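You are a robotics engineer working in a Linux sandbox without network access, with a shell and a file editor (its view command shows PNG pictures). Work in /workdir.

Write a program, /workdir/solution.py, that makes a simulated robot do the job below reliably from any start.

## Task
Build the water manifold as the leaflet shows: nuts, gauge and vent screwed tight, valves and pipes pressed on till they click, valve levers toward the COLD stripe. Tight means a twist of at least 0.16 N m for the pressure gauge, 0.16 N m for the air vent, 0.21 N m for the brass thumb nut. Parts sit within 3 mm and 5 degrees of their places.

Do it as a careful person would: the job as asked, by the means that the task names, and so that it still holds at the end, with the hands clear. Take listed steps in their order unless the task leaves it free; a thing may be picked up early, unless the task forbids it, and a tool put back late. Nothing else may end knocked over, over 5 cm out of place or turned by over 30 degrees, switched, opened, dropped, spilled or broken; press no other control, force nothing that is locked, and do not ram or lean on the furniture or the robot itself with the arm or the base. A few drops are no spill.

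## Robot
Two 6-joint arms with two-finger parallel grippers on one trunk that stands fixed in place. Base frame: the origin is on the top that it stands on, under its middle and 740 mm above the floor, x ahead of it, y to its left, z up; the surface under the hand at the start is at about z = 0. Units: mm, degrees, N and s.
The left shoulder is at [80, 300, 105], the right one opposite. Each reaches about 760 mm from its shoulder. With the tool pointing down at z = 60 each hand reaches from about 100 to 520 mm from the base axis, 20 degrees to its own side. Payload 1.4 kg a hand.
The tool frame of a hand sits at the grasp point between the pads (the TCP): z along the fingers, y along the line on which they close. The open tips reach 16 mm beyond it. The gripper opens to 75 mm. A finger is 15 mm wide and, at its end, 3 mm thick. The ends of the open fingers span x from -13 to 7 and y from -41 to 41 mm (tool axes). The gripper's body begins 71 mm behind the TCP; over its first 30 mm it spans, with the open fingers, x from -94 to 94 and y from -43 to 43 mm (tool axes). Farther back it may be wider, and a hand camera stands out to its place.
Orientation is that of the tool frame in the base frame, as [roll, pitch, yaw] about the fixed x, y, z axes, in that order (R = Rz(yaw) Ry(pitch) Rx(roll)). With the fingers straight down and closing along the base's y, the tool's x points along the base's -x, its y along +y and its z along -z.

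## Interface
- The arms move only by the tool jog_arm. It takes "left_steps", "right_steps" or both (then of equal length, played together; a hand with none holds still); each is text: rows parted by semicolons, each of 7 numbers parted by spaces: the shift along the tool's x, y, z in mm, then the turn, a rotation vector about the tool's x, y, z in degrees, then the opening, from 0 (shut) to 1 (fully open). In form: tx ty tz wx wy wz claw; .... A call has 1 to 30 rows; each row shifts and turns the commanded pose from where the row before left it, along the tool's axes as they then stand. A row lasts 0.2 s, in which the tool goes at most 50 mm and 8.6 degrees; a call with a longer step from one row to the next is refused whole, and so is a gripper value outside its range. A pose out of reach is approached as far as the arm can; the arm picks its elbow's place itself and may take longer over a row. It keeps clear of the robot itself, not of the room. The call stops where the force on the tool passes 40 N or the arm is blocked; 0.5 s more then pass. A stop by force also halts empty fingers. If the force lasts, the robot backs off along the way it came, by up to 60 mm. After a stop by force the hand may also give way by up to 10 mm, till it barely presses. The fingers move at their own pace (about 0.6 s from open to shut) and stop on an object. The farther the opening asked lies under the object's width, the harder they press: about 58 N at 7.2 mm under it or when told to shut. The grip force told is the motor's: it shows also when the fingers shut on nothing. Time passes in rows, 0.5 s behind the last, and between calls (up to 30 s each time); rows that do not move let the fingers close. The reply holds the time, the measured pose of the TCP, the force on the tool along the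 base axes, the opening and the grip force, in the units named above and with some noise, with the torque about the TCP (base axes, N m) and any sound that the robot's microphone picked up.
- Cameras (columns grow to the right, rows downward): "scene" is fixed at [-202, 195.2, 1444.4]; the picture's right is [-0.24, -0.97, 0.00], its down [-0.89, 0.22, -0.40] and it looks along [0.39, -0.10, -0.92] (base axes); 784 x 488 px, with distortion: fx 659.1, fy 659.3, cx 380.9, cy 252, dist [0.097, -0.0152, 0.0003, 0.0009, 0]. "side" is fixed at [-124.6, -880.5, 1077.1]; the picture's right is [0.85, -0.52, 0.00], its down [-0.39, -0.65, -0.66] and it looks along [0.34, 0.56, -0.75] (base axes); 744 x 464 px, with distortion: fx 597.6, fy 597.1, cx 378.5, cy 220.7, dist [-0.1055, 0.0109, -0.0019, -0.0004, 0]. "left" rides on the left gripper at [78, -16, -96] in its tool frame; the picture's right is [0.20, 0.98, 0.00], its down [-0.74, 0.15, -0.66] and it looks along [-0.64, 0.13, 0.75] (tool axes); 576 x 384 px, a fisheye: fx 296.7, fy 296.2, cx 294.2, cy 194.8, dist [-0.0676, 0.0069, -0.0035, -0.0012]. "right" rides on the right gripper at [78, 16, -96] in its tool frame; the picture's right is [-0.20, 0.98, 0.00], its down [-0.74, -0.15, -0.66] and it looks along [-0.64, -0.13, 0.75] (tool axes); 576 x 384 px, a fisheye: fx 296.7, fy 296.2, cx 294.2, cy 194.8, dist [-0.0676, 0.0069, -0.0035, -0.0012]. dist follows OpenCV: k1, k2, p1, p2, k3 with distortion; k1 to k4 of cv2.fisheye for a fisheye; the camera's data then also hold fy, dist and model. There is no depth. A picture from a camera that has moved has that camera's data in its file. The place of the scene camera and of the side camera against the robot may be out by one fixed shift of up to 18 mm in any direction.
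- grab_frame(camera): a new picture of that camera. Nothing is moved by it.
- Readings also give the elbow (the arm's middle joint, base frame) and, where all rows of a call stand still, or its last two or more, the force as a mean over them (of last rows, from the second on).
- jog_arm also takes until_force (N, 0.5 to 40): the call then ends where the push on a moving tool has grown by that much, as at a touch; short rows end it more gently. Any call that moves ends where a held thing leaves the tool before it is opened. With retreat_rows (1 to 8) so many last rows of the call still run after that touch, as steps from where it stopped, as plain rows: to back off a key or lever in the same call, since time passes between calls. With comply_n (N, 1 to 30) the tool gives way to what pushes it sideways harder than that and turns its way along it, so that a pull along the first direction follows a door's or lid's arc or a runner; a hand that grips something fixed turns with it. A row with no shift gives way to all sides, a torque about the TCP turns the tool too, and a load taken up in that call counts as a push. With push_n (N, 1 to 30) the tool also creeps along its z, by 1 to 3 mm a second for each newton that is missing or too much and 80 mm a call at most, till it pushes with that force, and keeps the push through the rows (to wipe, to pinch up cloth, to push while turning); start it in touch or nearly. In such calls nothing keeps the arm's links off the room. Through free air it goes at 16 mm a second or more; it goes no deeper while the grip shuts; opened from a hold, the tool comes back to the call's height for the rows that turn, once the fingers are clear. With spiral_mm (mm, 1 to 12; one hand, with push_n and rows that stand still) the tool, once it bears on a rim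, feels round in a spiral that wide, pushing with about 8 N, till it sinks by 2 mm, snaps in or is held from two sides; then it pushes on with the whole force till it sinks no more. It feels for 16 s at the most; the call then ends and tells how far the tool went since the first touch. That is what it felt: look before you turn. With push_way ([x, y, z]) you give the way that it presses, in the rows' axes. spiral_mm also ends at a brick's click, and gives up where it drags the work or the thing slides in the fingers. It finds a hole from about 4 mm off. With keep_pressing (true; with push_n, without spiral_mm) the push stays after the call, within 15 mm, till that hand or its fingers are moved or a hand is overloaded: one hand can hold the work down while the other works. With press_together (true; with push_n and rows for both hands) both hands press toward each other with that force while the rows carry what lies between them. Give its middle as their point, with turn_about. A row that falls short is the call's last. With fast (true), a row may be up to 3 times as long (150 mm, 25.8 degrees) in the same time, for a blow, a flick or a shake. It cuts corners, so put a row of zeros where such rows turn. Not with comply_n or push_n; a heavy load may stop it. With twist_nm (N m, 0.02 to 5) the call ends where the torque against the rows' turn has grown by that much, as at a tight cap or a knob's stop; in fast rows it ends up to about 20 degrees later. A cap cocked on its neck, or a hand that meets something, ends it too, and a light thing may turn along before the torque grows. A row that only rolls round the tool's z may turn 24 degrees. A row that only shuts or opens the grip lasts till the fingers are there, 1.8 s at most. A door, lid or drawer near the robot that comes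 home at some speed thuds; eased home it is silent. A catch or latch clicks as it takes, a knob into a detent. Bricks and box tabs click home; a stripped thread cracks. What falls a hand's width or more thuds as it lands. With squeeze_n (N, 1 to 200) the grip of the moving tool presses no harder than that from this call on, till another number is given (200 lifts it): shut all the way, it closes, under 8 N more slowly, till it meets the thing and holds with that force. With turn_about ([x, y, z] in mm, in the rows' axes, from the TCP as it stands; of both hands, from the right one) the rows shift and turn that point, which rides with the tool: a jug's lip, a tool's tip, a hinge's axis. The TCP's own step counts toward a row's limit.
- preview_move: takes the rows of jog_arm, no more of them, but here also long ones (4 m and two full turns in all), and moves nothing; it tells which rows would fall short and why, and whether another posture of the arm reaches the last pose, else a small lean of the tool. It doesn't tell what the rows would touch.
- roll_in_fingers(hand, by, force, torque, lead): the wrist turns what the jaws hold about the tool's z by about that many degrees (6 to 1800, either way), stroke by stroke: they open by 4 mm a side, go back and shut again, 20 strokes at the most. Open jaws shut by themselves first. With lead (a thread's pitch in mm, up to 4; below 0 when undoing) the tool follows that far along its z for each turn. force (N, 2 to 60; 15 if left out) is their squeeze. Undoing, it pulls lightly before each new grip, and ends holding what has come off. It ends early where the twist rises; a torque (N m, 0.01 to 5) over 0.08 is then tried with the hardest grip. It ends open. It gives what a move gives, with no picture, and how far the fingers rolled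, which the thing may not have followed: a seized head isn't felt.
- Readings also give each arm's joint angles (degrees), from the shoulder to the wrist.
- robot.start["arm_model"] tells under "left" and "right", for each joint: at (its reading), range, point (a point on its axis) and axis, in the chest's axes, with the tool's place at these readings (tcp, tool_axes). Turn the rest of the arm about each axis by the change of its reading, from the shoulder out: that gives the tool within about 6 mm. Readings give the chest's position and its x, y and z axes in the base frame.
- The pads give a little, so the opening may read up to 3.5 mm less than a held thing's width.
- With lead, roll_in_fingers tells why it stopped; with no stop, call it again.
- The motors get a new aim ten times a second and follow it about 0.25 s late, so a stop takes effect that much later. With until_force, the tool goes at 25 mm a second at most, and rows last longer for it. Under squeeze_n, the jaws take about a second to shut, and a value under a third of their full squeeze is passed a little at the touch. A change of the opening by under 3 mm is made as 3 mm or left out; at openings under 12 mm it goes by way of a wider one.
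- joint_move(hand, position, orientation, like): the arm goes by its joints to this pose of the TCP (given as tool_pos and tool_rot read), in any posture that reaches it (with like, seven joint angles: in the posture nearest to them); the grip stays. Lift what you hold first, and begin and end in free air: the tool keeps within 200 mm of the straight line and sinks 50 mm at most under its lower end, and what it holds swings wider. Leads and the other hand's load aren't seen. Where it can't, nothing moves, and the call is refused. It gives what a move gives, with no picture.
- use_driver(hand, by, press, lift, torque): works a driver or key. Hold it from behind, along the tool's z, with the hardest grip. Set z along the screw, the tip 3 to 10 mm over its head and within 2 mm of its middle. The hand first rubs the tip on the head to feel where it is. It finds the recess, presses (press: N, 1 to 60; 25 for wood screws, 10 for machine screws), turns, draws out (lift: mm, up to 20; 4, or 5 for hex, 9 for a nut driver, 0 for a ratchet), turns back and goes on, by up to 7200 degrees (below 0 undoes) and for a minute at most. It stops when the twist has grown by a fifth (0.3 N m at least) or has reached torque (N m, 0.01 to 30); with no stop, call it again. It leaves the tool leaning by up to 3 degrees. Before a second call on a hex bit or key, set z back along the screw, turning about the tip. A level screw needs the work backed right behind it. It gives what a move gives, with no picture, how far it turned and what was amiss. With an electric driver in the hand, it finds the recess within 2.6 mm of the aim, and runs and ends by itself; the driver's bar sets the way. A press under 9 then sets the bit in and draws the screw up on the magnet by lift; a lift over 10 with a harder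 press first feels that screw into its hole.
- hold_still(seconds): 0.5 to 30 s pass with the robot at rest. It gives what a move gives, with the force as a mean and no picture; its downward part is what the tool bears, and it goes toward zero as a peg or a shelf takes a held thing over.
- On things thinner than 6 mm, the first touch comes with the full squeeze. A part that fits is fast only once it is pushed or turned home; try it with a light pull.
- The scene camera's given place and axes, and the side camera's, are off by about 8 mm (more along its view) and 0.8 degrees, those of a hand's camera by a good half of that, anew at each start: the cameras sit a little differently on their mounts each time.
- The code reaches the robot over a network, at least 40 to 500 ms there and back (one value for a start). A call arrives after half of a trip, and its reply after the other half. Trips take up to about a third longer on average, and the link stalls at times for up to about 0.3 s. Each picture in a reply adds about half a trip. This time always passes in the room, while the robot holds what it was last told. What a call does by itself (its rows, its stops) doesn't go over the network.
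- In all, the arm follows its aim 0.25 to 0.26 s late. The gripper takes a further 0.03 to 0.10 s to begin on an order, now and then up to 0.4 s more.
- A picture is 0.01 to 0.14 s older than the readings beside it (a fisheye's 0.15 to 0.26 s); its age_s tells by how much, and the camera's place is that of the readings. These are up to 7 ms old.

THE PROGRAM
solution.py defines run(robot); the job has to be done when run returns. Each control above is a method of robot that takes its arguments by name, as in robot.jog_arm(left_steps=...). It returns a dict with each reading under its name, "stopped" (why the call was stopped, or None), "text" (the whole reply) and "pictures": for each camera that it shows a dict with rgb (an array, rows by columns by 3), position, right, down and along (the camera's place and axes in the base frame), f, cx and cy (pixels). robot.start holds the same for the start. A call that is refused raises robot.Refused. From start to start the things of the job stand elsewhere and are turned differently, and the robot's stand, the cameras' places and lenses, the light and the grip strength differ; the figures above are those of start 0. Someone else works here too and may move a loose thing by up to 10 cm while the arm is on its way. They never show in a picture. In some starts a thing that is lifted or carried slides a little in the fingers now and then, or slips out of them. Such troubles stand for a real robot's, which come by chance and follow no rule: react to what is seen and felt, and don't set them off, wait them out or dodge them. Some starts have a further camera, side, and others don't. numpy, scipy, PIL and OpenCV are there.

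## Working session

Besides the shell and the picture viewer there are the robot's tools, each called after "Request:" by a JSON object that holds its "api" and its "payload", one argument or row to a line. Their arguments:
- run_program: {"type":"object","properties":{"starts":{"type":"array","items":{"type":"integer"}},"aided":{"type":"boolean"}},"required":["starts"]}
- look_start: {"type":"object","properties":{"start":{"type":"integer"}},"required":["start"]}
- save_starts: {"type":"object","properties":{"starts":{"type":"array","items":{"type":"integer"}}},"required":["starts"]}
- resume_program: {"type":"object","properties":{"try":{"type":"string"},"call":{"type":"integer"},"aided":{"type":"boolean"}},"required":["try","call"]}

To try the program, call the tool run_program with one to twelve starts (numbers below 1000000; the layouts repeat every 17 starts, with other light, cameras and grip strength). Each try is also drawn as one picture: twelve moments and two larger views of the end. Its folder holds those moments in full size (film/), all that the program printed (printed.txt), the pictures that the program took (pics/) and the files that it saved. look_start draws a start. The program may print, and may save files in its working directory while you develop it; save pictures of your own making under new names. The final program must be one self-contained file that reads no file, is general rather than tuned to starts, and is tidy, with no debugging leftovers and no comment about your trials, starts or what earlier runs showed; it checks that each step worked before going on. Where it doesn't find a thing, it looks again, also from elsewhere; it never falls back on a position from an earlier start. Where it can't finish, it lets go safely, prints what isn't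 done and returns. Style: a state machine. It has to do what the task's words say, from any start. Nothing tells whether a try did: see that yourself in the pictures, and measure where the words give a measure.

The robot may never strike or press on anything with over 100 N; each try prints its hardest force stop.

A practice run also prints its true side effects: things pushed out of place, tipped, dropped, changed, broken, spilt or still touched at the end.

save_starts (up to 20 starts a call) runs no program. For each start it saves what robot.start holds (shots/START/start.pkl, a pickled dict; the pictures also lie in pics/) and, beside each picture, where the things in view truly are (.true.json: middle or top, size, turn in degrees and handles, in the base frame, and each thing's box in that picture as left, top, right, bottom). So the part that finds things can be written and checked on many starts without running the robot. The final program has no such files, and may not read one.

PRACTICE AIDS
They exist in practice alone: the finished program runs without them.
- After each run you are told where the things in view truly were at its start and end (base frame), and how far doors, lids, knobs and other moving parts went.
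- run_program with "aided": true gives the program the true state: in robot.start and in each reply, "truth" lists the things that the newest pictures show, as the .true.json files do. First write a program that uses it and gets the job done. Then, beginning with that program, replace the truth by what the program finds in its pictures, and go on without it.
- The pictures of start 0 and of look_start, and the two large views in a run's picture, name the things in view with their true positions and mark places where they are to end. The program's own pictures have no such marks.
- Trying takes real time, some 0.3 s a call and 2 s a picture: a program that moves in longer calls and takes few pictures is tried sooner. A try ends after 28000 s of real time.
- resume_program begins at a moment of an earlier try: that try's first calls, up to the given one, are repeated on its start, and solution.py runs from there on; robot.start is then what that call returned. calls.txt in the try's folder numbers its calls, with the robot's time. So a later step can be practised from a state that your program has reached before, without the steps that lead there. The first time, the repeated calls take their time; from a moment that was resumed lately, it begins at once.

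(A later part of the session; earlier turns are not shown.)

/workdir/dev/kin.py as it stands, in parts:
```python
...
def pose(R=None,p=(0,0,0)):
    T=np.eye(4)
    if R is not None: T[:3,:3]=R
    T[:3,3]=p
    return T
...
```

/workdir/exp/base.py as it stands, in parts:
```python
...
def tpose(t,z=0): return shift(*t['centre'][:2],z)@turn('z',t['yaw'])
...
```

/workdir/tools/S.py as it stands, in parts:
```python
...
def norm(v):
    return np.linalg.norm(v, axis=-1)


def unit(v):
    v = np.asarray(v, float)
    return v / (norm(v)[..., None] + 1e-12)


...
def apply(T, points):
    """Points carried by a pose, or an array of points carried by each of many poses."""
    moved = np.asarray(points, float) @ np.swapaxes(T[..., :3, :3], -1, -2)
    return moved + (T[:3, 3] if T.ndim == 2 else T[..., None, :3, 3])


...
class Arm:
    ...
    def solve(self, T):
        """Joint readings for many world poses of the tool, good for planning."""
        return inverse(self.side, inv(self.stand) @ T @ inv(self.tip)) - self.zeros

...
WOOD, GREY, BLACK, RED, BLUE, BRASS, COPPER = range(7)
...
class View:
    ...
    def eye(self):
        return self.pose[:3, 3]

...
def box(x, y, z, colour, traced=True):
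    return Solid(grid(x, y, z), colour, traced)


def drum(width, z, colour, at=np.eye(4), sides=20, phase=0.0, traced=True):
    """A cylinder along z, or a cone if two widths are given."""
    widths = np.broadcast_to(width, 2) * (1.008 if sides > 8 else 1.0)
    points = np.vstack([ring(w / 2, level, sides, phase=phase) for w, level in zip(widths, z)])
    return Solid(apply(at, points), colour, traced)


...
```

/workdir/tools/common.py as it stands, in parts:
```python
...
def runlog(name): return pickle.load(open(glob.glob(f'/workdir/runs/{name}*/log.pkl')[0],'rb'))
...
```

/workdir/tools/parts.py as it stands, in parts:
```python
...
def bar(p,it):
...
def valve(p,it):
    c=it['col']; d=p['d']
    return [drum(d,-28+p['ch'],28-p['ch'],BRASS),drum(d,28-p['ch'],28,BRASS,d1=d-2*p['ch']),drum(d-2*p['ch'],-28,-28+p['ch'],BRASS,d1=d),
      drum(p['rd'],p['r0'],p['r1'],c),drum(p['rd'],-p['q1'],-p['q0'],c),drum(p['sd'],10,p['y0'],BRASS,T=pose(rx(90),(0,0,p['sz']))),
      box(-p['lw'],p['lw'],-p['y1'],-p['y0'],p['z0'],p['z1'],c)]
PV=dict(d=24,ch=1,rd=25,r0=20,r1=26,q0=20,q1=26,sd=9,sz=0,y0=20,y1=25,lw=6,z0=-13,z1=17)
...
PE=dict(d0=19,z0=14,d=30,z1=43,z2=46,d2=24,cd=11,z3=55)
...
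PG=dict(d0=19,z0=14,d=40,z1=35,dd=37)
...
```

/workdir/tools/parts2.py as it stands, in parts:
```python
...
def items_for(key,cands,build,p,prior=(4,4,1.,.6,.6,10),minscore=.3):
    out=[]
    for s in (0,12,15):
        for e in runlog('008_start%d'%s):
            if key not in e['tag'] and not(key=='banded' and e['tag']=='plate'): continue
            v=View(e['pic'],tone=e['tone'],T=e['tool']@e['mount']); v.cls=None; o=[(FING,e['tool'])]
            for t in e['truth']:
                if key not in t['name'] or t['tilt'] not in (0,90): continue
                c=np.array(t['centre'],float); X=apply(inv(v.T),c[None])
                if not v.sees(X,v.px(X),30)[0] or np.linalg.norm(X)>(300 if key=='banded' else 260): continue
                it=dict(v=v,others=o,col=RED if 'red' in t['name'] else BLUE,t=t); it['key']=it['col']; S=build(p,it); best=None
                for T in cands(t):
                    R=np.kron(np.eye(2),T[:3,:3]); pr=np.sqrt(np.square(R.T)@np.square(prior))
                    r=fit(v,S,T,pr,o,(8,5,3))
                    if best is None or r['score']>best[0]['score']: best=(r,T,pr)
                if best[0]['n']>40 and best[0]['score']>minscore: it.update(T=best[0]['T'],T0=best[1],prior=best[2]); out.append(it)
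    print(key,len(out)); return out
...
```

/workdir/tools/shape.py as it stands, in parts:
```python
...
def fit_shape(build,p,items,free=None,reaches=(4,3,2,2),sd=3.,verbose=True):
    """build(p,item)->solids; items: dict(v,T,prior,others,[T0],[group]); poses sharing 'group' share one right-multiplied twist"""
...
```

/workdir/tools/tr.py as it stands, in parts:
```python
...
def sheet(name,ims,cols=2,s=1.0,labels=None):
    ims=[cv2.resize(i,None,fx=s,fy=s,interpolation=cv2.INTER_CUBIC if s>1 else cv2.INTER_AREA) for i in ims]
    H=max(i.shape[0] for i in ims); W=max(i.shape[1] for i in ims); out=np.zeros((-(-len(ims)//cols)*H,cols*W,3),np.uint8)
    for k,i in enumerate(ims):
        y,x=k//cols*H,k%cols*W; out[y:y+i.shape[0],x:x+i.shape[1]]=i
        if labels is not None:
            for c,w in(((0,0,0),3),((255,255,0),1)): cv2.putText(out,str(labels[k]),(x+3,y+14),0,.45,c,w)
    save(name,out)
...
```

View /workdir/v/a.png

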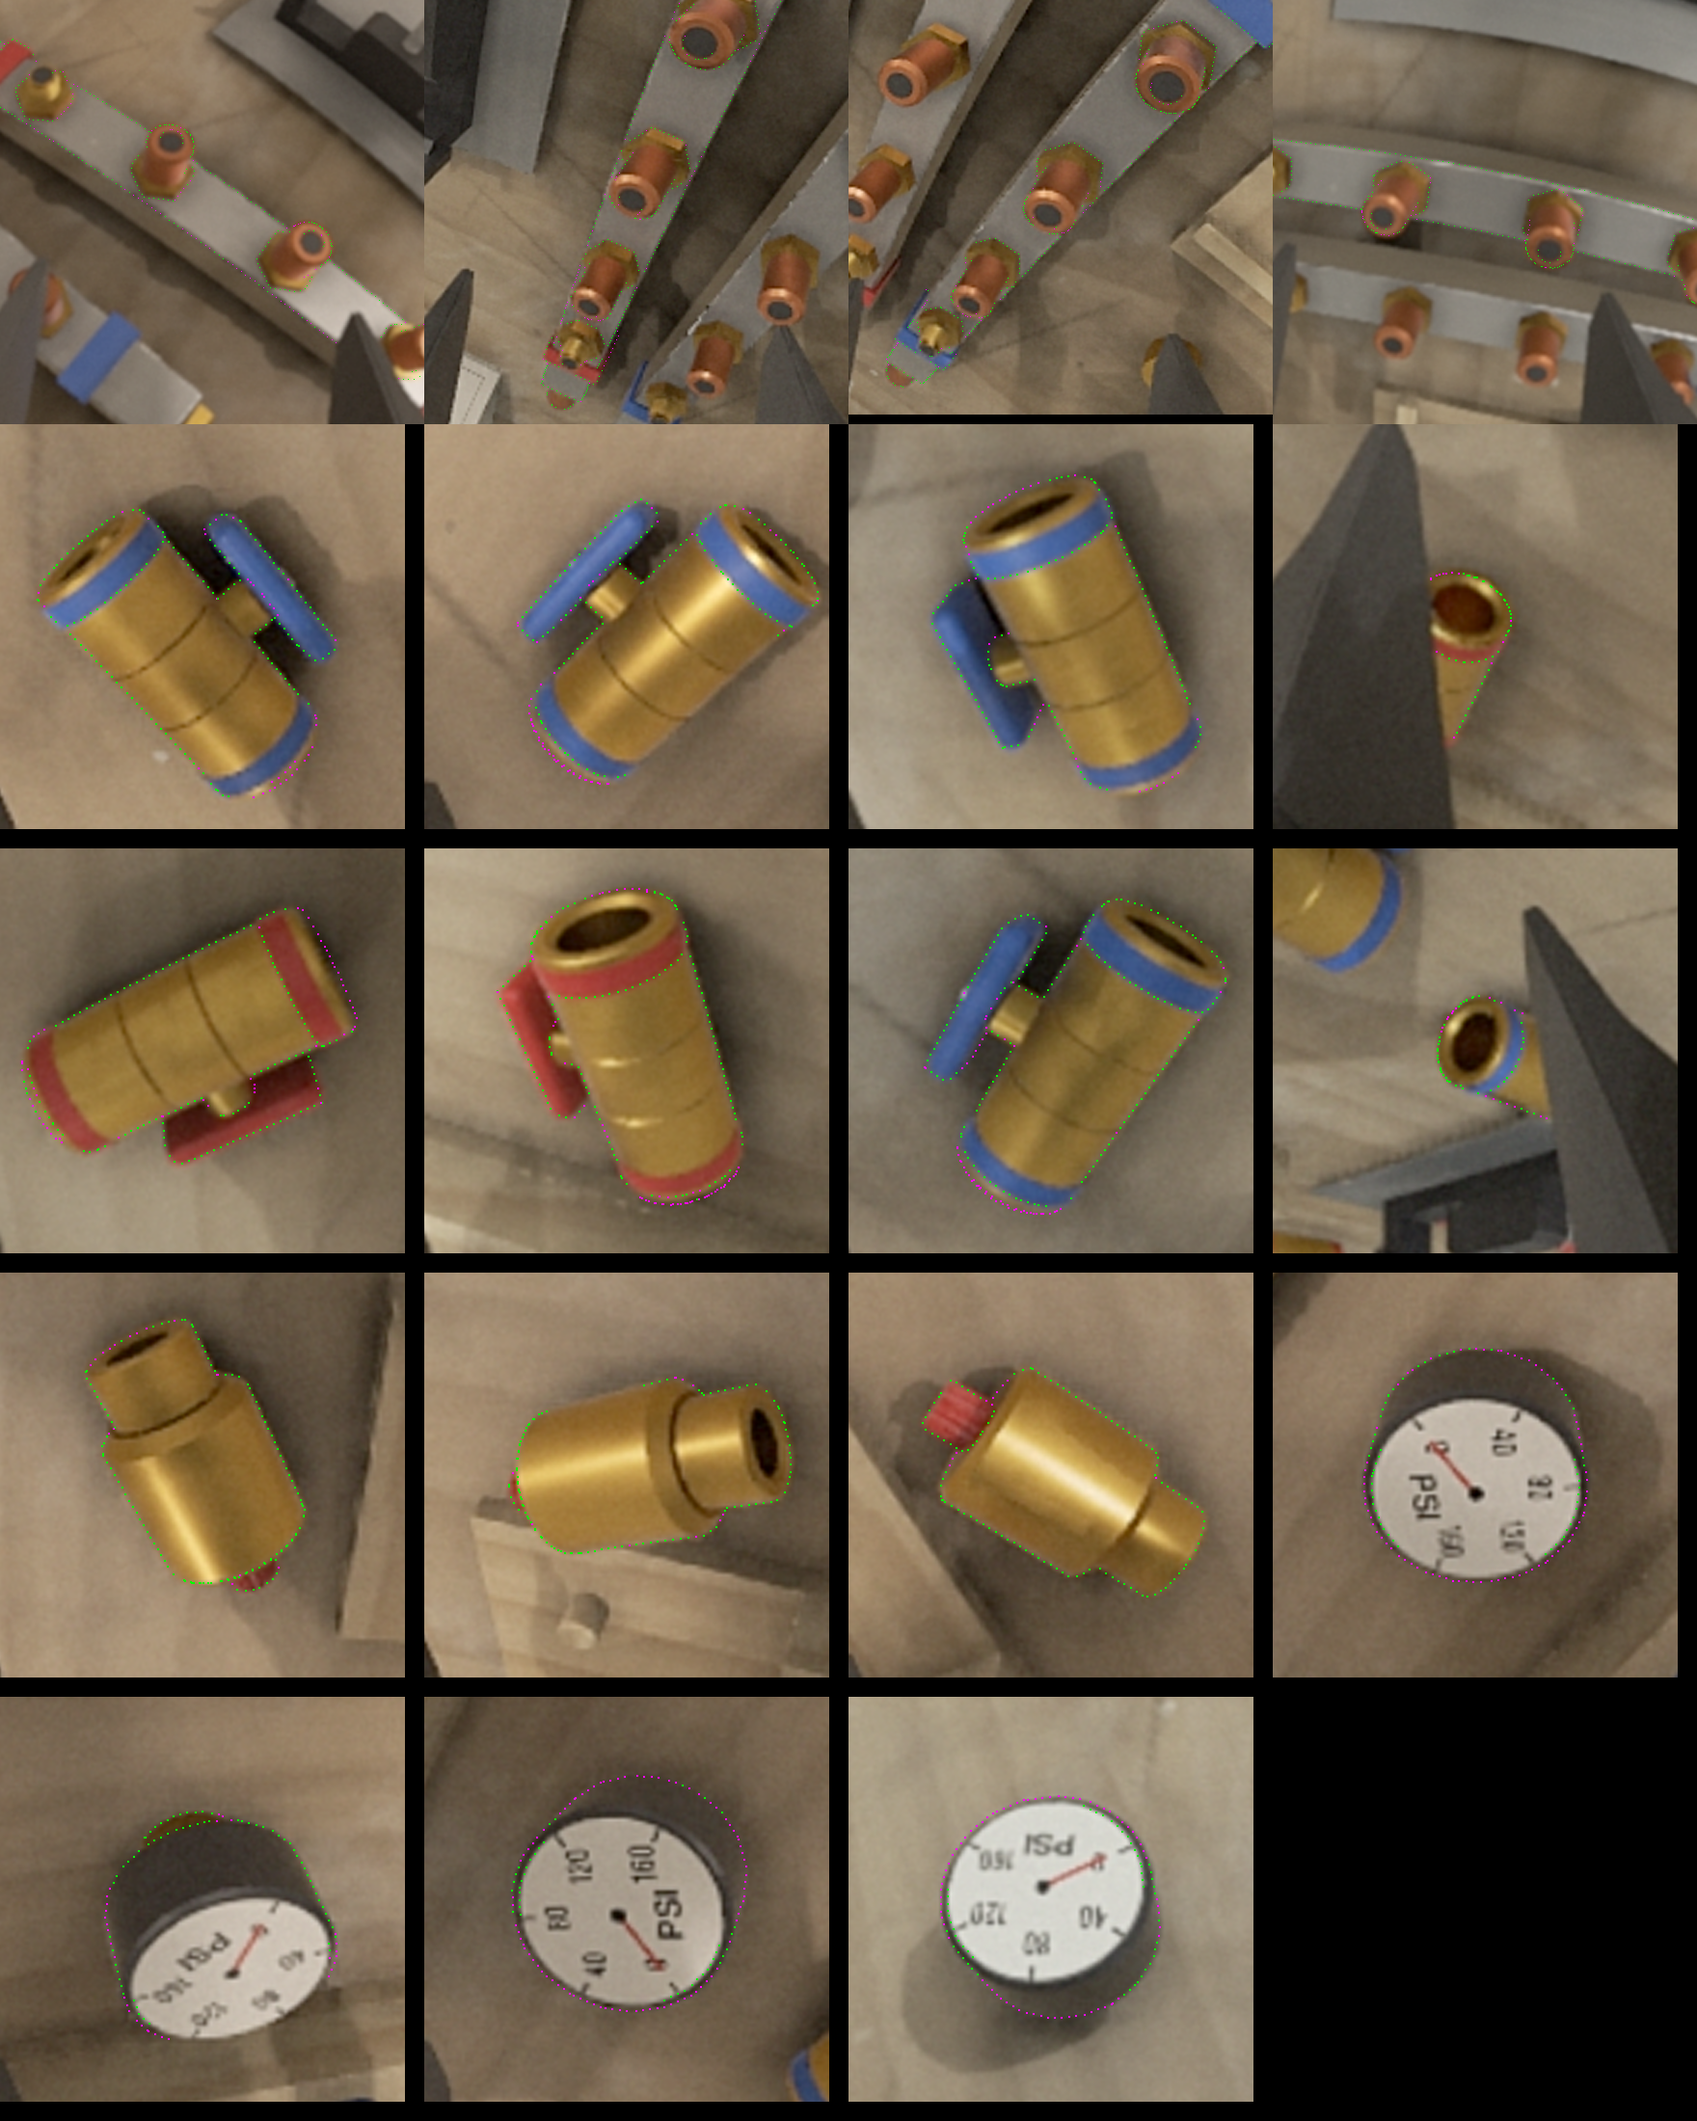

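```bash
cd /workdir/tools && cat > tri.py <<'E'
from parts2 import *
PVV=dict(PV,d=24,rd=25,r0=21,r1=26,q0=21,q1=26,sd=9.5,y0=19,y1=24,z0=-15.5,z1=15.5)
def vc(t):
    c=np.array(t['centre'],float)
    return [pose(rz(t['yaw']+a)@ry(90)@rz(b+(17 if b==0 else -17)),(c[0],c[1],12.5))@pose(None,(0,6,0)) for a in(0,90,180,270) for b in(0,180)]
for key,I,c in (('nut',items_for('nut',lambda t:[tpose(t)] if t['centre'][2]==7 else [],nut,dict(d=28,h=14),prior=(8,8,8,.4,.4,.1)),(0,0,7)),('gauge',items_for('gauge',lambda t:[tpose(t)],gauge,dict(PG,d0=21),prior=(8,8,8,.4,.4,.1),minscore=.1),(0,0,35)),('valve',items_for('valve',vc,valve,PVV,prior=(8,8,8,8,8,6)),(0,0,0))):
    G={}
    for it in I: G.setdefault(tuple(it['t']['centre']),[]).append((it['v'].T[:3,3],apply(it['T'],c)))
    for k,g in G.items():
        if len(g)<3: continue
        A=0;b=0
        for e,p in g: d=unit(p-e); M=np.eye(3)-np.outer(d,d); A=A+M; b=b+M@e
        x=np.linalg.solve(A,b); print(key,k,x,'miss',np.array([np.linalg.norm(np.cross(x-e,unit(p-e))) for e,p in g]),'ratio',np.array([np.linalg.norm(p-e)/np.linalg.norm(x-e) for e,p in g]).round(3).tolist())
E
python tri.py
```

```text
nut 10
gauge 6
valve 29
nut (455.0, 132.0, 7.0) [455.87 132.71   4.43] miss [0.81 0.17 0.94] ratio [1.03, 1.026, 1.033]
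nut (459.0, 210.0, 7.0) [458.88 211.01   4.64] miss [0.52 0.32 0.17 0.09 0.32] ratio [1.036, 1.033, 1.03, 1.032, 1.031]
gauge (318.0, -234.0, 18.0) [ 317.39 -234.42   31.71] miss [0.21 0.23 0.31] ratio [1.025, 1.024, 1.027]
gauge (294.0, -351.0, 18.0) [ 293.36 -351.34   32.44] miss [0.1  0.1  0.05] ratio [1.025, 1.021, 1.024]
valve (254.0, -477.0, 11.0) [ 247.27 -478.91    9.16] miss [0.77 0.64 0.16] ratio [0.98, 0.985, 0.992]
valve (246.0, -237.0, 11.0) [ 251.86 -238.28    8.93] miss [0.3  0.17 0.24] ratio [0.982, 0.989, 0.988]
valve (203.0, -387.0, 11.0) [ 207.64 -387.64    8.92] miss [0.83 0.39 0.73 0.37] ratio [0.981, 0.99, 0.972, 0.981]
valve (157.0, -315.0, 11.0) [ 152.28 -320.42    9.11] miss [0.12 0.34 0.73 0.54] ratio [0.974, 0.976, 0.988, 0.982]
valve (320.0, -335.0, 11.0) [ 316.29 -330.01    9.63] miss [0.53 0.17 0.54 0.34] ratio [0.986, 0.985, 0.977, 0.974]
valve (214.0, -282.0, 11.0) [ 219.71 -282.87    9.15] miss [0.4  0.54 0.24 0.15] ratio [0.978, 0.998, 0.978, 0.972]
valve (237.0, -167.0, 11.0) [ 243.01 -167.34    8.74] miss [0.42 0.06 0.39 0.43 0.2 ] ratio [0.973, 0.983, 0.986, 0.991, 0.973]
```

```bash
cd /workdir/tools && sed -i "s/T=e\['tool'\]@e\['mount'\]/T=pose(None,(0,0,3))@e['tool']@e['mount']/" parts2.py && cat > parts3.py <<'E'
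from parts2 import *
def bar2(p,it):
    p=dict(p,l1=p['l0'],a0=p['b0'],a1=p['b1'],ph=30,ph2=p['ph2'],x0=-84,dx=56,e=0)
    S=bar(p,it); S[0]=box(-p['l0'],p['l0'],-p['w'],p['w'],p['H']-1,p['H'],GREY)
    for i in (1,2): S[i]=box((3-2*i)*p['b0'],(3-2*i)*p['b1'],-p['bw'],p['bw'],0,p['bh'],it['col'])
    return S+[box(-p['l0'],p['l0'],-p['w'],p['w'],0,p['H']-1,WOOD,False)]+[drum(p['kd'],40,p['sh']+.2 if i<3 else p['nh']+.2,BLACK,(p['x0']+i*p['dx'],0)) for i in range(4)]
for ph2 in (0,30):
    p=dict(w=12.5,H=25,l0=145,b0=104,b1=116,bw=15,bh=27,hd=22.6,hh=31,sh=53,sd=15.7,ch=1.5,nd=12,nh=42,cd=22,cl=154,jl=151,il=172,id=18,kd=8,ph2=ph2)
    I=items_for('banded',lambda t:[tpose(t)@pose(None,(-9,0,0))],bar2,p,prior=(3,3,.5,.3,.3,1),minscore=.3); fit_shape(bar2,p,I,[k for k in p if k!='ph2'],reaches=(3,3,2,2,2),verbose=False); print(sum(i['res']['w'].sum() for i in I))
def vc(t):
    c=np.array(t['centre'],float)
    return [pose(rz(t['yaw']+a)@ry(90)@rz(b+(17 if b==0 else -17)),(c[0],c[1],12.4))@pose(None,(0,6,0)) for a in(0,90,180,270) for b in(0,180)]
def valve2(p,it):
    S=valve(dict(p,q0=p['r0'],q1=p['r1'],sz=0,z0=-p['z1']),it); k=p['L']/28
    S[:3]=[drum(p['d'],-p['L']+p['ch'],p['L']-p['ch'],BRASS),drum(p['d'],p['L']-p['ch'],p['L'],BRASS,d1=p['d']-2*p['ch']),drum(p['d']-2*p['ch'],-p['L'],-p['L']+p['ch'],BRASS,d1=p['d'])]
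    return S
p=dict(d=24,ch=1,L=28,rd=25,r0=21,r1=26,sd=9.5,y0=19,y1=24,lw=6,z1=15.5); I=items_for('valve',vc,valve2,p,prior=(4,4,.5,8,8,6)); fit_shape(valve2,p,I,reaches=(3,3,2,2,2),verbose=False); print(np.mean([np.abs(i['T'][2,1]) for i in I]))
p=dict(PE,d0=21,z0=15); I=items_for('vent',lambda t:[pose(rz(t['yaw']+a)@ry(90),t['centre'])@pose(None,(0,0,-27.5)) for a in(0,90,180,270)],vent,p,prior=(2,2,.5,2,2,4),minscore=.15); fit_shape(vent,p,I,reaches=(5,4,3,3,2,2),verbose=False)
p=dict(PG,d0=21); I=items_for('gauge',lambda t:[tpose(t)],gauge,p,prior=(1,1,.4,.3,.3,.1),minscore=.1); fit_shape(gauge,p,I,reaches=(5,4,3,3,2,2),verbose=False)
p=dict(d=28,h=14); I=items_for('nut',lambda t:[tpose(t)] if t['centre'][2]==7 else [],nut,p,prior=(1,1,.4,.3,.3,.1)); fit_shape(nut,p,I,verbose=False)
p=dict(w=11,l=61,h=12); I=items_for('clamp',lambda t:[tpose(t)] if t['centre'][2]==6 else [tpose(t,14)],clamp,p,prior=(1,1,.4,.3,.3,.5),minscore=.1); fit_shape(clamp,p,I,verbose=False)
ims=[]
for s in (0,12,15):
    for e in runlog('008_start%d'%s):
        if 'tail' in e['tag']:
            v=Cam(e['pic'],pose(None,(0,0,3))@e['tool']@e['mount']); t=[t for t in e['truth'] if 'tail' in t['name']]; c=t[0]['centre']
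            if s==12: print([(x['name'][:3],x['centre'],x['yaw']) for x in t])
            if len(ims)<6 and s!=15: ims.append((255*(e['pic']['rgb'][:290,60:520]/255.)**.8).astype(np.uint8))
sheet('a',ims,3,1.3)
E
python parts3.py
```

```text
banded 29
w=12.40(0.02) H=27.79(0.13) l0=145.29(0.11) b0=104.10(0.11) b1=115.77(0.10) bw=14.88(0.06) bh=30.33(0.17) hd=22.56(0.07) hh=34.57(0.20) sh=53.94(0.20) sd=15.69(0.06) ch=1.37(0.19) nd=11.62(0.63) nh=42.92(0.74) cd=24.27(0.47) cl=153.91(0.21) jl=151.24(0.73) il=172.34(0.25) id=18.25(0.25) kd=8.43(0.13)
5370.682227740116
banded 29
w=12.40(0.02) H=27.83(0.13) l0=145.25(0.11) b0=104.08(0.11) b1=115.76(0.10) bw=14.88(0.06) bh=30.37(0.17) hd=22.56(0.07) hh=34.59(0.20) sh=53.97(0.20) sd=15.69(0.06) ch=1.37(0.19) nd=11.18(0.63) nh=43.64(0.68) cd=23.36(0.61) cl=153.95(0.24) jl=150.45(0.47) il=172.37(0.25) id=18.20(0.25) kd=8.43(0.13)
5339.615904172877
valve 29
d=24.40(0.07) ch=0.04(0.08) L=27.32(0.09) rd=25.19(0.11) r0=20.84(0.11) r1=25.63(0.10) sd=9.70(0.15) y0=18.92(0.09) y1=24.15(0.07) lw=6.01(0.13) z1=15.67(0.08)
0.2526469219719061
vent 3
d0=20.84(0.22) z0=15.24(0.33) d=29.41(0.18) z1=43.63(0.28) z2=44.79(0.35) d2=26.75(1.02) cd=10.17(0.42) z3=54.38(0.38)
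gauge 6
d0=21.47(1.03) z0=14.60(0.61) d=39.18(0.25) z1=34.64(0.59) dd=36.27(0.24)
nut 10
d=27.20(0.13) h=13.71(0.22)
clamp 3
w=10.95(0.09) l=60.83(0.25) h=11.62(0.47)
[('red', [439.0, -245.0, 48.0], -90.0)]
[('red', [439.0, -245.0, 48.0], -90.0)]
[('red', [439.0, -245.0, 48.0], -90.0)]
```

View /workdir/v/a.png

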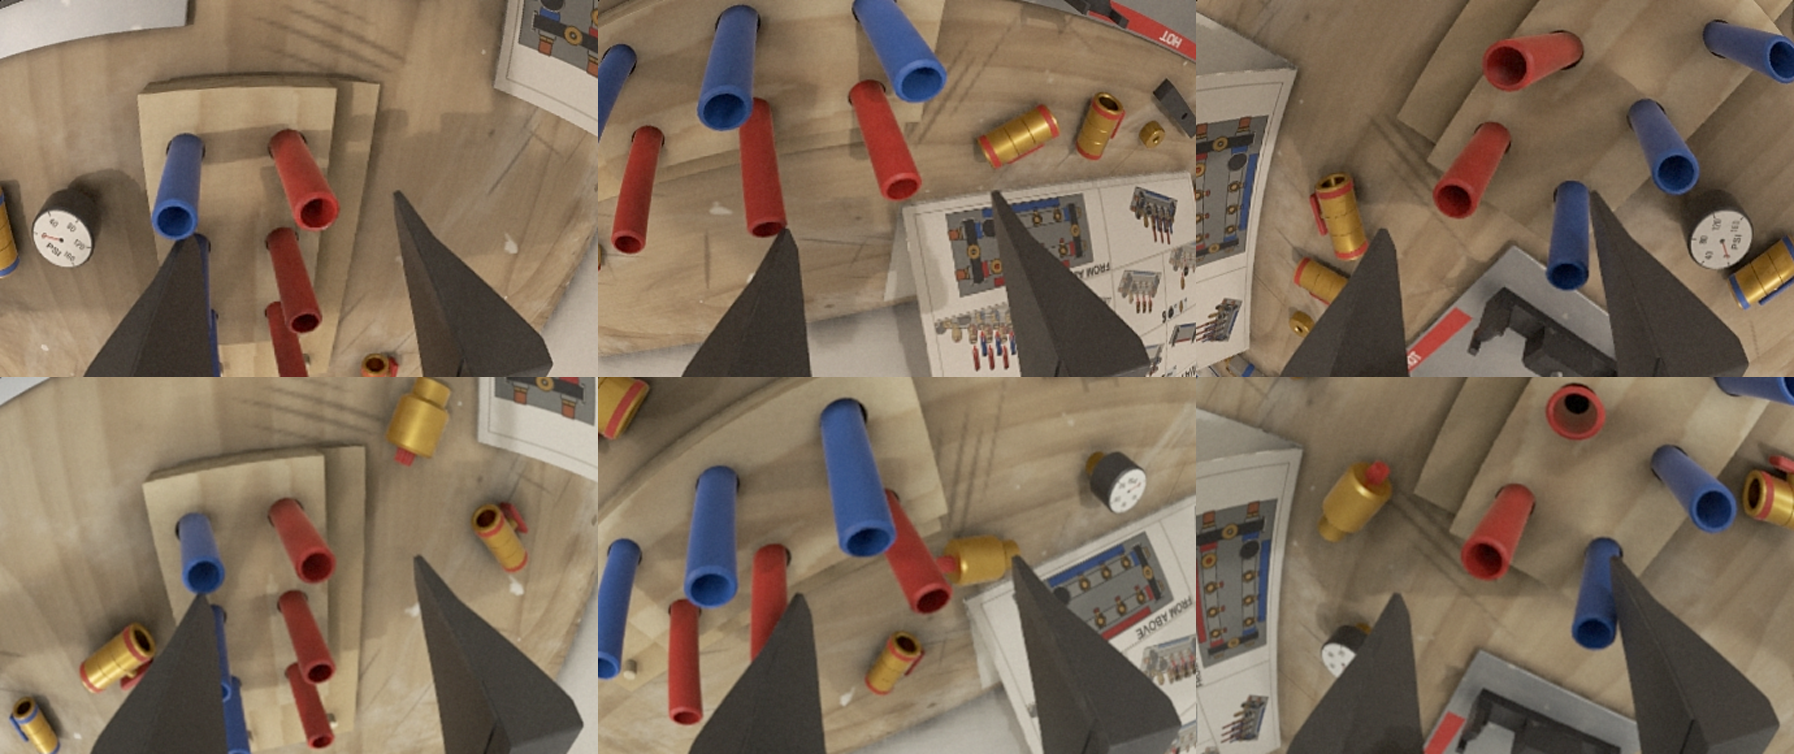

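```bash
cd /workdir && ls -la . src exp tools runs && wc -l src/* exp/*
```

```text
.:
total 100
drwxr-xr-x 11 agent agent  4096 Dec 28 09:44 .
drwxr-xr-x 22 root  root   4096 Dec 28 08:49 ..
-rw-r--r--  1 agent agent   359 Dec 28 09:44 build.py
drwxr-xr-x  3 agent agent  4096 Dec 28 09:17 dev
drwxr-xr-x  2 agent agent  4096 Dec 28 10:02 exp
drwxr-xr-x  2 agent agent  4096 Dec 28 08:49 pics
drwxr-xr-x 27 agent agent  4096 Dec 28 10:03 runs
drwxr-xr-x 19 agent agent  4096 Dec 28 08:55 shots
-rw-r--r--  1 agent agent 45707 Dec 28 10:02 solution.py
drwxr-xr-x  2 agent agent  4096 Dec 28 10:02 src
drwxr-xr-x  3 agent agent  4096 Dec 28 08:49 start0
drwxr-xr-x  2 agent agent  4096 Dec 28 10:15 tools
drwxr-xr-x  2 agent agent  4096 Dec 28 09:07 v

exp:
total 20
drwxr-xr-x  2 agent agent 4096 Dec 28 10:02 .
drwxr-xr-x 11 agent agent 4096 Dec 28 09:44 ..
-rw-r--r--  1 agent agent 3451 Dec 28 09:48 base.py
-rw-r--r--  1 agent agent 1514 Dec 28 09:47 closeups.py
-rw-r--r--  1 agent agent 1586 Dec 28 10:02 fric.py

runs:
total 108
drwxr-xr-x 27 agent agent 4096 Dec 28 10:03 .
drwxr-xr-x 11 agent agent 4096 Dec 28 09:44 ..
drwxr-xr-x  4 agent agent 4096 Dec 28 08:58 002_start0
drwxr-xr-x  4 agent agent 4096 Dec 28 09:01 003_start0
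drwxr-xr-x  4 agent agent 4096 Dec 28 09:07 004_start0
drwxr-xr-x  4 agent agent 4096 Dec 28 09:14 005_start17
drwxr-xr-x  4 agent agent 4096 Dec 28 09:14 005_start18
drwxr-xr-x  4 agent agent 4096 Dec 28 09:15 005_start19
drwxr-xr-x  4 agent agent 4096 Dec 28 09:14 005_start20
drwxr-xr-x  4 agent agent 4096 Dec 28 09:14 005_start21
drwxr-xr-x  4 agent agent 4096 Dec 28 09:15 005_start22
drwxr-xr-x  4 agent agent 4096 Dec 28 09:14 005_start23
drwxr-xr-x  4 agent agent 4096 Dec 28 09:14 005_start24
drwxr-xr-x  4 agent agent 4096 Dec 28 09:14 005_start25
drwxr-xr-x  4 agent agent 4096 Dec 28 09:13 005_start26
drwxr-xr-x  4 agent agent 4096 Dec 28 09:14 005_start27
drwxr-xr-x  4 agent agent 4096 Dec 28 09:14 005_start28
drwxr-xr-x  4 agent agent 4096 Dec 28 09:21 006_start15
drwxr-xr-x  4 agent agent 4096 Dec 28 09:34 007_start17
drwxr-xr-x  4 agent agent 4096 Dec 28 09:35 007_start19
drwxr-xr-x  4 agent agent 4096 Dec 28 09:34 007_start32
drwxr-xr-x  4 agent agent 4096 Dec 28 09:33 007_start33
drwxr-xr-x  4 agent agent 4096 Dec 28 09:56 008_start0
drwxr-xr-x  4 agent agent 4096 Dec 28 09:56 008_start12
drwxr-xr-x  4 agent agent 4096 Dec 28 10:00 008_start15
drwxr-xr-x  4 agent agent 4096 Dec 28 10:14 009_start0
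drwxr-xr-x  4 agent agent 4096 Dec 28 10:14 009_start12

src:
total 60
drwxr-xr-x  2 agent agent  4096 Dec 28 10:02 .
drwxr-xr-x 11 agent agent  4096 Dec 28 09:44 ..
-rw-r--r--  1 agent agent  3031 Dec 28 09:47 01_geometry.py
-rw-r--r--  1 agent agent  4768 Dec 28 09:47 02_arm.py
-rw-r--r--  1 agent agent 14752 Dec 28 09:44 03_vision.py
-rw-r--r--  1 agent agent  2176 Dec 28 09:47 04_parts.py
-rw-r--r--  1 agent agent  6142 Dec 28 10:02 05_terrain.py
-rw-r--r--  1 agent agent  9801 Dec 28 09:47 06_hand.py

tools:
total 960
drwxr-xr-x  2 agent agent   4096 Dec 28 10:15 .
drwxr-xr-x 11 agent agent   4096 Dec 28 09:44 ..
-rw-r--r--  1 agent agent  40670 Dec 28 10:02 S.py
-rw-r--r--  1 agent agent   3274 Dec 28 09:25 ard.py
-rw-r--r--  1 agent agent   2731 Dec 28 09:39 ard2.py
-rw-r--r--  1 agent agent   2071 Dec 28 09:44 calfit.py
-rw-r--r--  1 agent agent    588 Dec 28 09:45 calfit2.py
-rw-r--r--  1 agent agent   2101 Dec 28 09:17 common.py
-rw-r--r--  1 agent agent   1520 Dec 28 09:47 fake.py
-rw-r--r--  1 agent agent   5287 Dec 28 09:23 finger.pkl
-rw-r--r--  1 agent agent   2214 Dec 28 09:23 finger.py
-rw-r--r--  1 agent agent   3772 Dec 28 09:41 parts.py
-rw-r--r--  1 agent agent   3462 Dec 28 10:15 parts2.py
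-rw-r--r--  1 agent agent   2772 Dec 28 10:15 parts3.py
-rw-r--r--  1 agent agent   2339 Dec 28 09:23 plate.py
-rw-r--r--  1 agent agent  35856 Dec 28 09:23 plate0.pkl
-rw-r--r--  1 agent agent 328850 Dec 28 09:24 plate1.pkl
-rw-r--r--  1 agent agent   1185 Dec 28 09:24 plate2.py
-rw-r--r--  1 agent agent 485845 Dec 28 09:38 plate3.pkl
-rw-r--r--  1 agent agent   1321 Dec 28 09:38 plate3.py
-rw-r--r--  1 agent agent   2362 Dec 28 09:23 shape.py
-rw-r--r--  1 agent agent    890 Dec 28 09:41 stiff.py
-rw-r--r--  1 agent agent   1506 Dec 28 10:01 tr.py
-rw-r--r--  1 agent agent   1091 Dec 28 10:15 tri.py
  107 src/01_geometry.py
  110 src/02_arm.py
  311 src/03_vision.py
   47 src/04_parts.py
  143 src/05_terrain.py
  219 src/06_hand.py
   66 exp/base.py
   29 exp/closeups.py
   24 exp/fric.py
 1056 total
```

```bash
cd /workdir && cat src/01_geometry.py src/02_arm.py
```

```text
"""Builds the water manifold of the leaflet with two arms and their hand cameras.

Lengths are in mm and angles in degrees. A pose is a 4 x 4 matrix. World poses refer to the
table top; "read" poses are those that the robot reports and takes, which are a little off.
"""
import functools
import itertools
from dataclasses import dataclass, field

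import cv2
import numpy as np
from scipy.spatial import ConvexHull
from scipy.spatial.transform import Rotation

cv2.setNumThreads(1)


# ---------------------------------------------------------------------------------- geometry

UP = np.array([0.0, 0.0, 1.0])


def norm(v):
    return np.linalg.norm(v, axis=-1)


def unit(v):
    v = np.asarray(v, float)
    return v / (norm(v)[..., None] + 1e-12)


def wrap(angle):
    return (angle + 180.0) % 360.0 - 180.0


def shift(x=0.0, y=0.0, z=0.0):
    T = np.zeros(np.broadcast(x, y, z).shape + (4, 4)) + np.eye(4)
    T[..., 0, 3], T[..., 1, 3], T[..., 2, 3] = x, y, z
    return T


def turn(axis, angle):
    """The pose turned about the x, y or z axis; an array of angles gives an array of poses."""
    i, j = {"x": (1, 2), "y": (2, 0), "z": (0, 1)}[axis]
    a = np.radians(angle)
    T = np.zeros(np.shape(a) + (4, 4)) + np.eye(4)
    T[..., i, i] = T[..., j, j] = np.cos(a)
    T[..., j, i] = np.sin(a)
    T[..., i, j] = -T[..., j, i]
    return T


def twist(x):
    """The pose of a shift x[:3] and a rotation vector x[3:]."""
    T = shift(*x[:3])
    T[:3, :3] = cv2.Rodrigues(np.radians(np.asarray(x[3:], float)))[0]
    return T


def untwist(T):
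    return np.r_[T[:3, 3], Rotation.from_matrix(T[:3, :3]).as_rotvec(degrees=True)]


def inv(T):
    out = np.zeros_like(T) + np.eye(4)
    out[..., :3, :3] = np.swapaxes(T[..., :3, :3], -1, -2)
    out[..., :3, 3:] = -out[..., :3, :3] @ T[..., :3, 3:]
    return out


def apply(T, points):
    """Points carried by a pose, or an array of points carried by each of many poses."""
    moved = np.asarray(points, float) @ np.swapaxes(T[..., :3, :3], -1, -2)
    return moved + (T[:3, 3] if T.ndim == 2 else T[..., None, :3, 3])


def gap(A, B):
    """Distance and angle between two poses."""
    d = untwist(inv(A) @ B)
    return norm(d[:3]), norm(d[3:])


def angle_between(a, b):
    return np.degrees(np.arccos(np.clip((unit(a) * unit(b)).sum(-1), -1.0, 1.0)))


def heading(v):
    return np.degrees(np.arctan2(v[..., 1], v[..., 0]))


def turned_about(point, rotvec):
    """The world motion that turns things about a point."""
    return shift(*point) @ twist(np.r_[0, 0, 0, rotvec]) @ shift(*-np.asarray(point))


def swing(a, b):
    """The shortest rotation vector that takes direction a to direction b."""
    return unit(np.cross(a, b)) * angle_between(a, b)


def grid(*axes):
    return np.array(list(itertools.product(*axes)), float)


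def ring(radius, z, count, centre=(0.0, 0.0), phase=0.0):
    a = np.radians(phase + np.arange(count) * 360.0 / count)
    return np.c_[centre[0] + radius * np.cos(a), centre[1] + radius * np.sin(a), np.full(count, z)]


# -------------------------------------------------------------------------------- kinematics

SIDE = {"left": 1, "right": -1}
LIMITS = np.array([[-148, 173], [-88, 118], [2, 175], [-88, 88], [2, 178], [-118, 118]], float)
UPPER_ARM, FOREARM, FOREARM_BEND = 264.0, np.hypot(245, 60), np.degrees(np.arctan2(60, 245))
WRIST_LINK = 73.9
TOOL = np.array([44.0, 0.0, 166.3])
HOME = np.array([0.0, 25.0, 75.0, 81.0, 90.0, 0.0])
LINK_MASSES = ((1, 1.3, (0, 0, 130)), (2, 1.0, (-50, 0, 130)), (3, 0.45, (0, 0, 50)),
               (4, 0.4, (0, 0, 20)), (5, 0.75, (5, 0, 75)))


def shoulder(side):
    return np.array([60.0, 300.0 * side, 105.0])


def link_frames(side, q):
    """The poses of the six links and of the tool."""
    q = np.moveaxis(np.asarray(q, float), -1, 0)
    steps = (shift(*shoulder(side)) @ turn("z", -side * q[0]),
             shift(20) @ turn("y", q[1]),
             shift(z=UPPER_ARM) @ turn("y", q[2]),
             shift(-60, 0, 245) @ turn("y", q[3]),
             shift(z=WRIST_LINK) @ turn("x", -side * (q[4] - 90)),
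             turn("z", -side * q[5]),
             shift(*TOOL))
    return list(itertools.accumulate(steps, np.matmul))


def forward(side, q):
    return link_frames(side, q)[-1]


def inverse(side, T):
    """The joint angles for tool poses; NaN where they are out of reach."""
    wrist = T[..., :3, 3] - T[..., :3, :3] @ TOOL - shoulder(side)
    azimuth = heading(wrist)
    R = turn("z", -azimuth) @ T
    lean = -np.degrees(np.arcsin(np.clip(R[..., 1, 2], -1, 1)))
    pitch = np.arctan2(R[..., 0, 2], R[..., 2, 2]) % (2 * np.pi)
    roll = heading((turn("x", -lean) @ turn("y", -np.degrees(pitch)) @ R)[..., 0])
    r = norm(wrist[..., :2]) - 20 - WRIST_LINK * np.sin(pitch)
    h = wrist[..., 2] - WRIST_LINK * np.cos(pitch)
    cosine = (r * r + h * h - UPPER_ARM ** 2 - FOREARM ** 2) / (2 * UPPER_ARM * FOREARM)
    bend = np.arccos(np.where(np.abs(cosine) <= 1, cosine, np.nan))
    q2 = np.degrees(np.arctan2(r, h)
                    - np.arctan2(FOREARM * np.sin(bend), UPPER_ARM + FOREARM * np.cos(bend)))
    q3 = np.degrees(bend) + FOREARM_BEND
    return np.stack([-side * azimuth, q2, q3, np.degrees(pitch) - q2 - q3,
                     90 - side * lean, -side * roll], -1)


def margin(q):
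    """How far the joints are from their nearest limit."""
    return np.nan_to_num(np.minimum(q - LIMITS[:, 0], LIMITS[:, 1] - q).min(-1), nan=-99.0)


def joint_axes(side, frames):
    signs = (-side, 1, 1, 1, -side, -side)
    return np.array([s * F[:3, k] for F, k, s in zip(frames, (2, 1, 1, 1, 0, 2), signs)])


def gravity_torque(side, q):
    frames = link_frames(side, q)
    axes, pivots = joint_axes(side, frames), np.array([F[:3, 3] for F in frames[:6]])
    torque = np.zeros(6)
    for link, mass, centre in LINK_MASSES:
        arm = (apply(frames[link], centre) - pivots)[:link + 1] / 1000
        torque[:link + 1] += 9.81 * mass * (arm[:, 1] * -axes[:link + 1, 0]
                                            + arm[:, 0] * axes[:link + 1, 1])
    return torque


class Arm:
    """An arm as it truly is: its joints' zeros, its stand and its tool's length are a little off."""

    USUAL = np.array([-0.15, 0.25, -0.2, 0, -0.2, 0.15, 0, 0.8, -1.2, 0, -0.65, -1.4])
    SPREAD = np.array([0.35, 0.6, 0.45, 2.3, 0.8, 1.8, 1.5, 1.2, 1.5, 0.4, 0.55, 0.7])
    FLEX = np.array([0, 0.02, 0.13, 0, 0, 0])
    PLAY = np.array([0.13, 0, 0, 0.14, 0.14, 0.14])

    def __init__(self, side, errors=USUAL):
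        self.side, self.tip = side, shift(z=errors[11])
        self.zeros = errors[:6] + self.sag(HOME, 0.0)
        tilt = turned_about(shoulder(side), np.r_[errors[9:11], 0])
        astray = tilt @ forward(side, HOME + self.zeros) @ self.tip - forward(side, HOME)
        self.stand = shift(*(errors[6:9] * [1, side, 1] - astray[:3, 3])) @ tilt
        self.offsets = errors[:6]

    def sag(self, q, slack):
        """How far the links lie from their motors; slack is the first joint's, from -1 to 1."""
        torque = gravity_torque(self.side, q)
        return self.FLEX * torque + self.PLAY * np.r_[slack, np.tanh(torque[1:] / 0.1)]

    def frames(self, q):
        """World poses of the links and the tool for many joint readings, good for planning."""
        return [self.stand @ F for F in link_frames(self.side, q + self.zeros)]

    def solve(self, T):
        """Joint readings for many world poses of the tool, good for planning."""
        return inverse(self.side, inv(self.stand) @ T @ inv(self.tip)) - self.zeros

    def tool(self, q, slack=0.0):
        return self.stand @ forward(self.side, q + self.offsets + self.sag(q, slack)) @ self.tip

    def exact(self, T, slack=0.0):
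        q = self.solve(T)
        return q + self.zeros - self.offsets - self.sag(q, slack)
```

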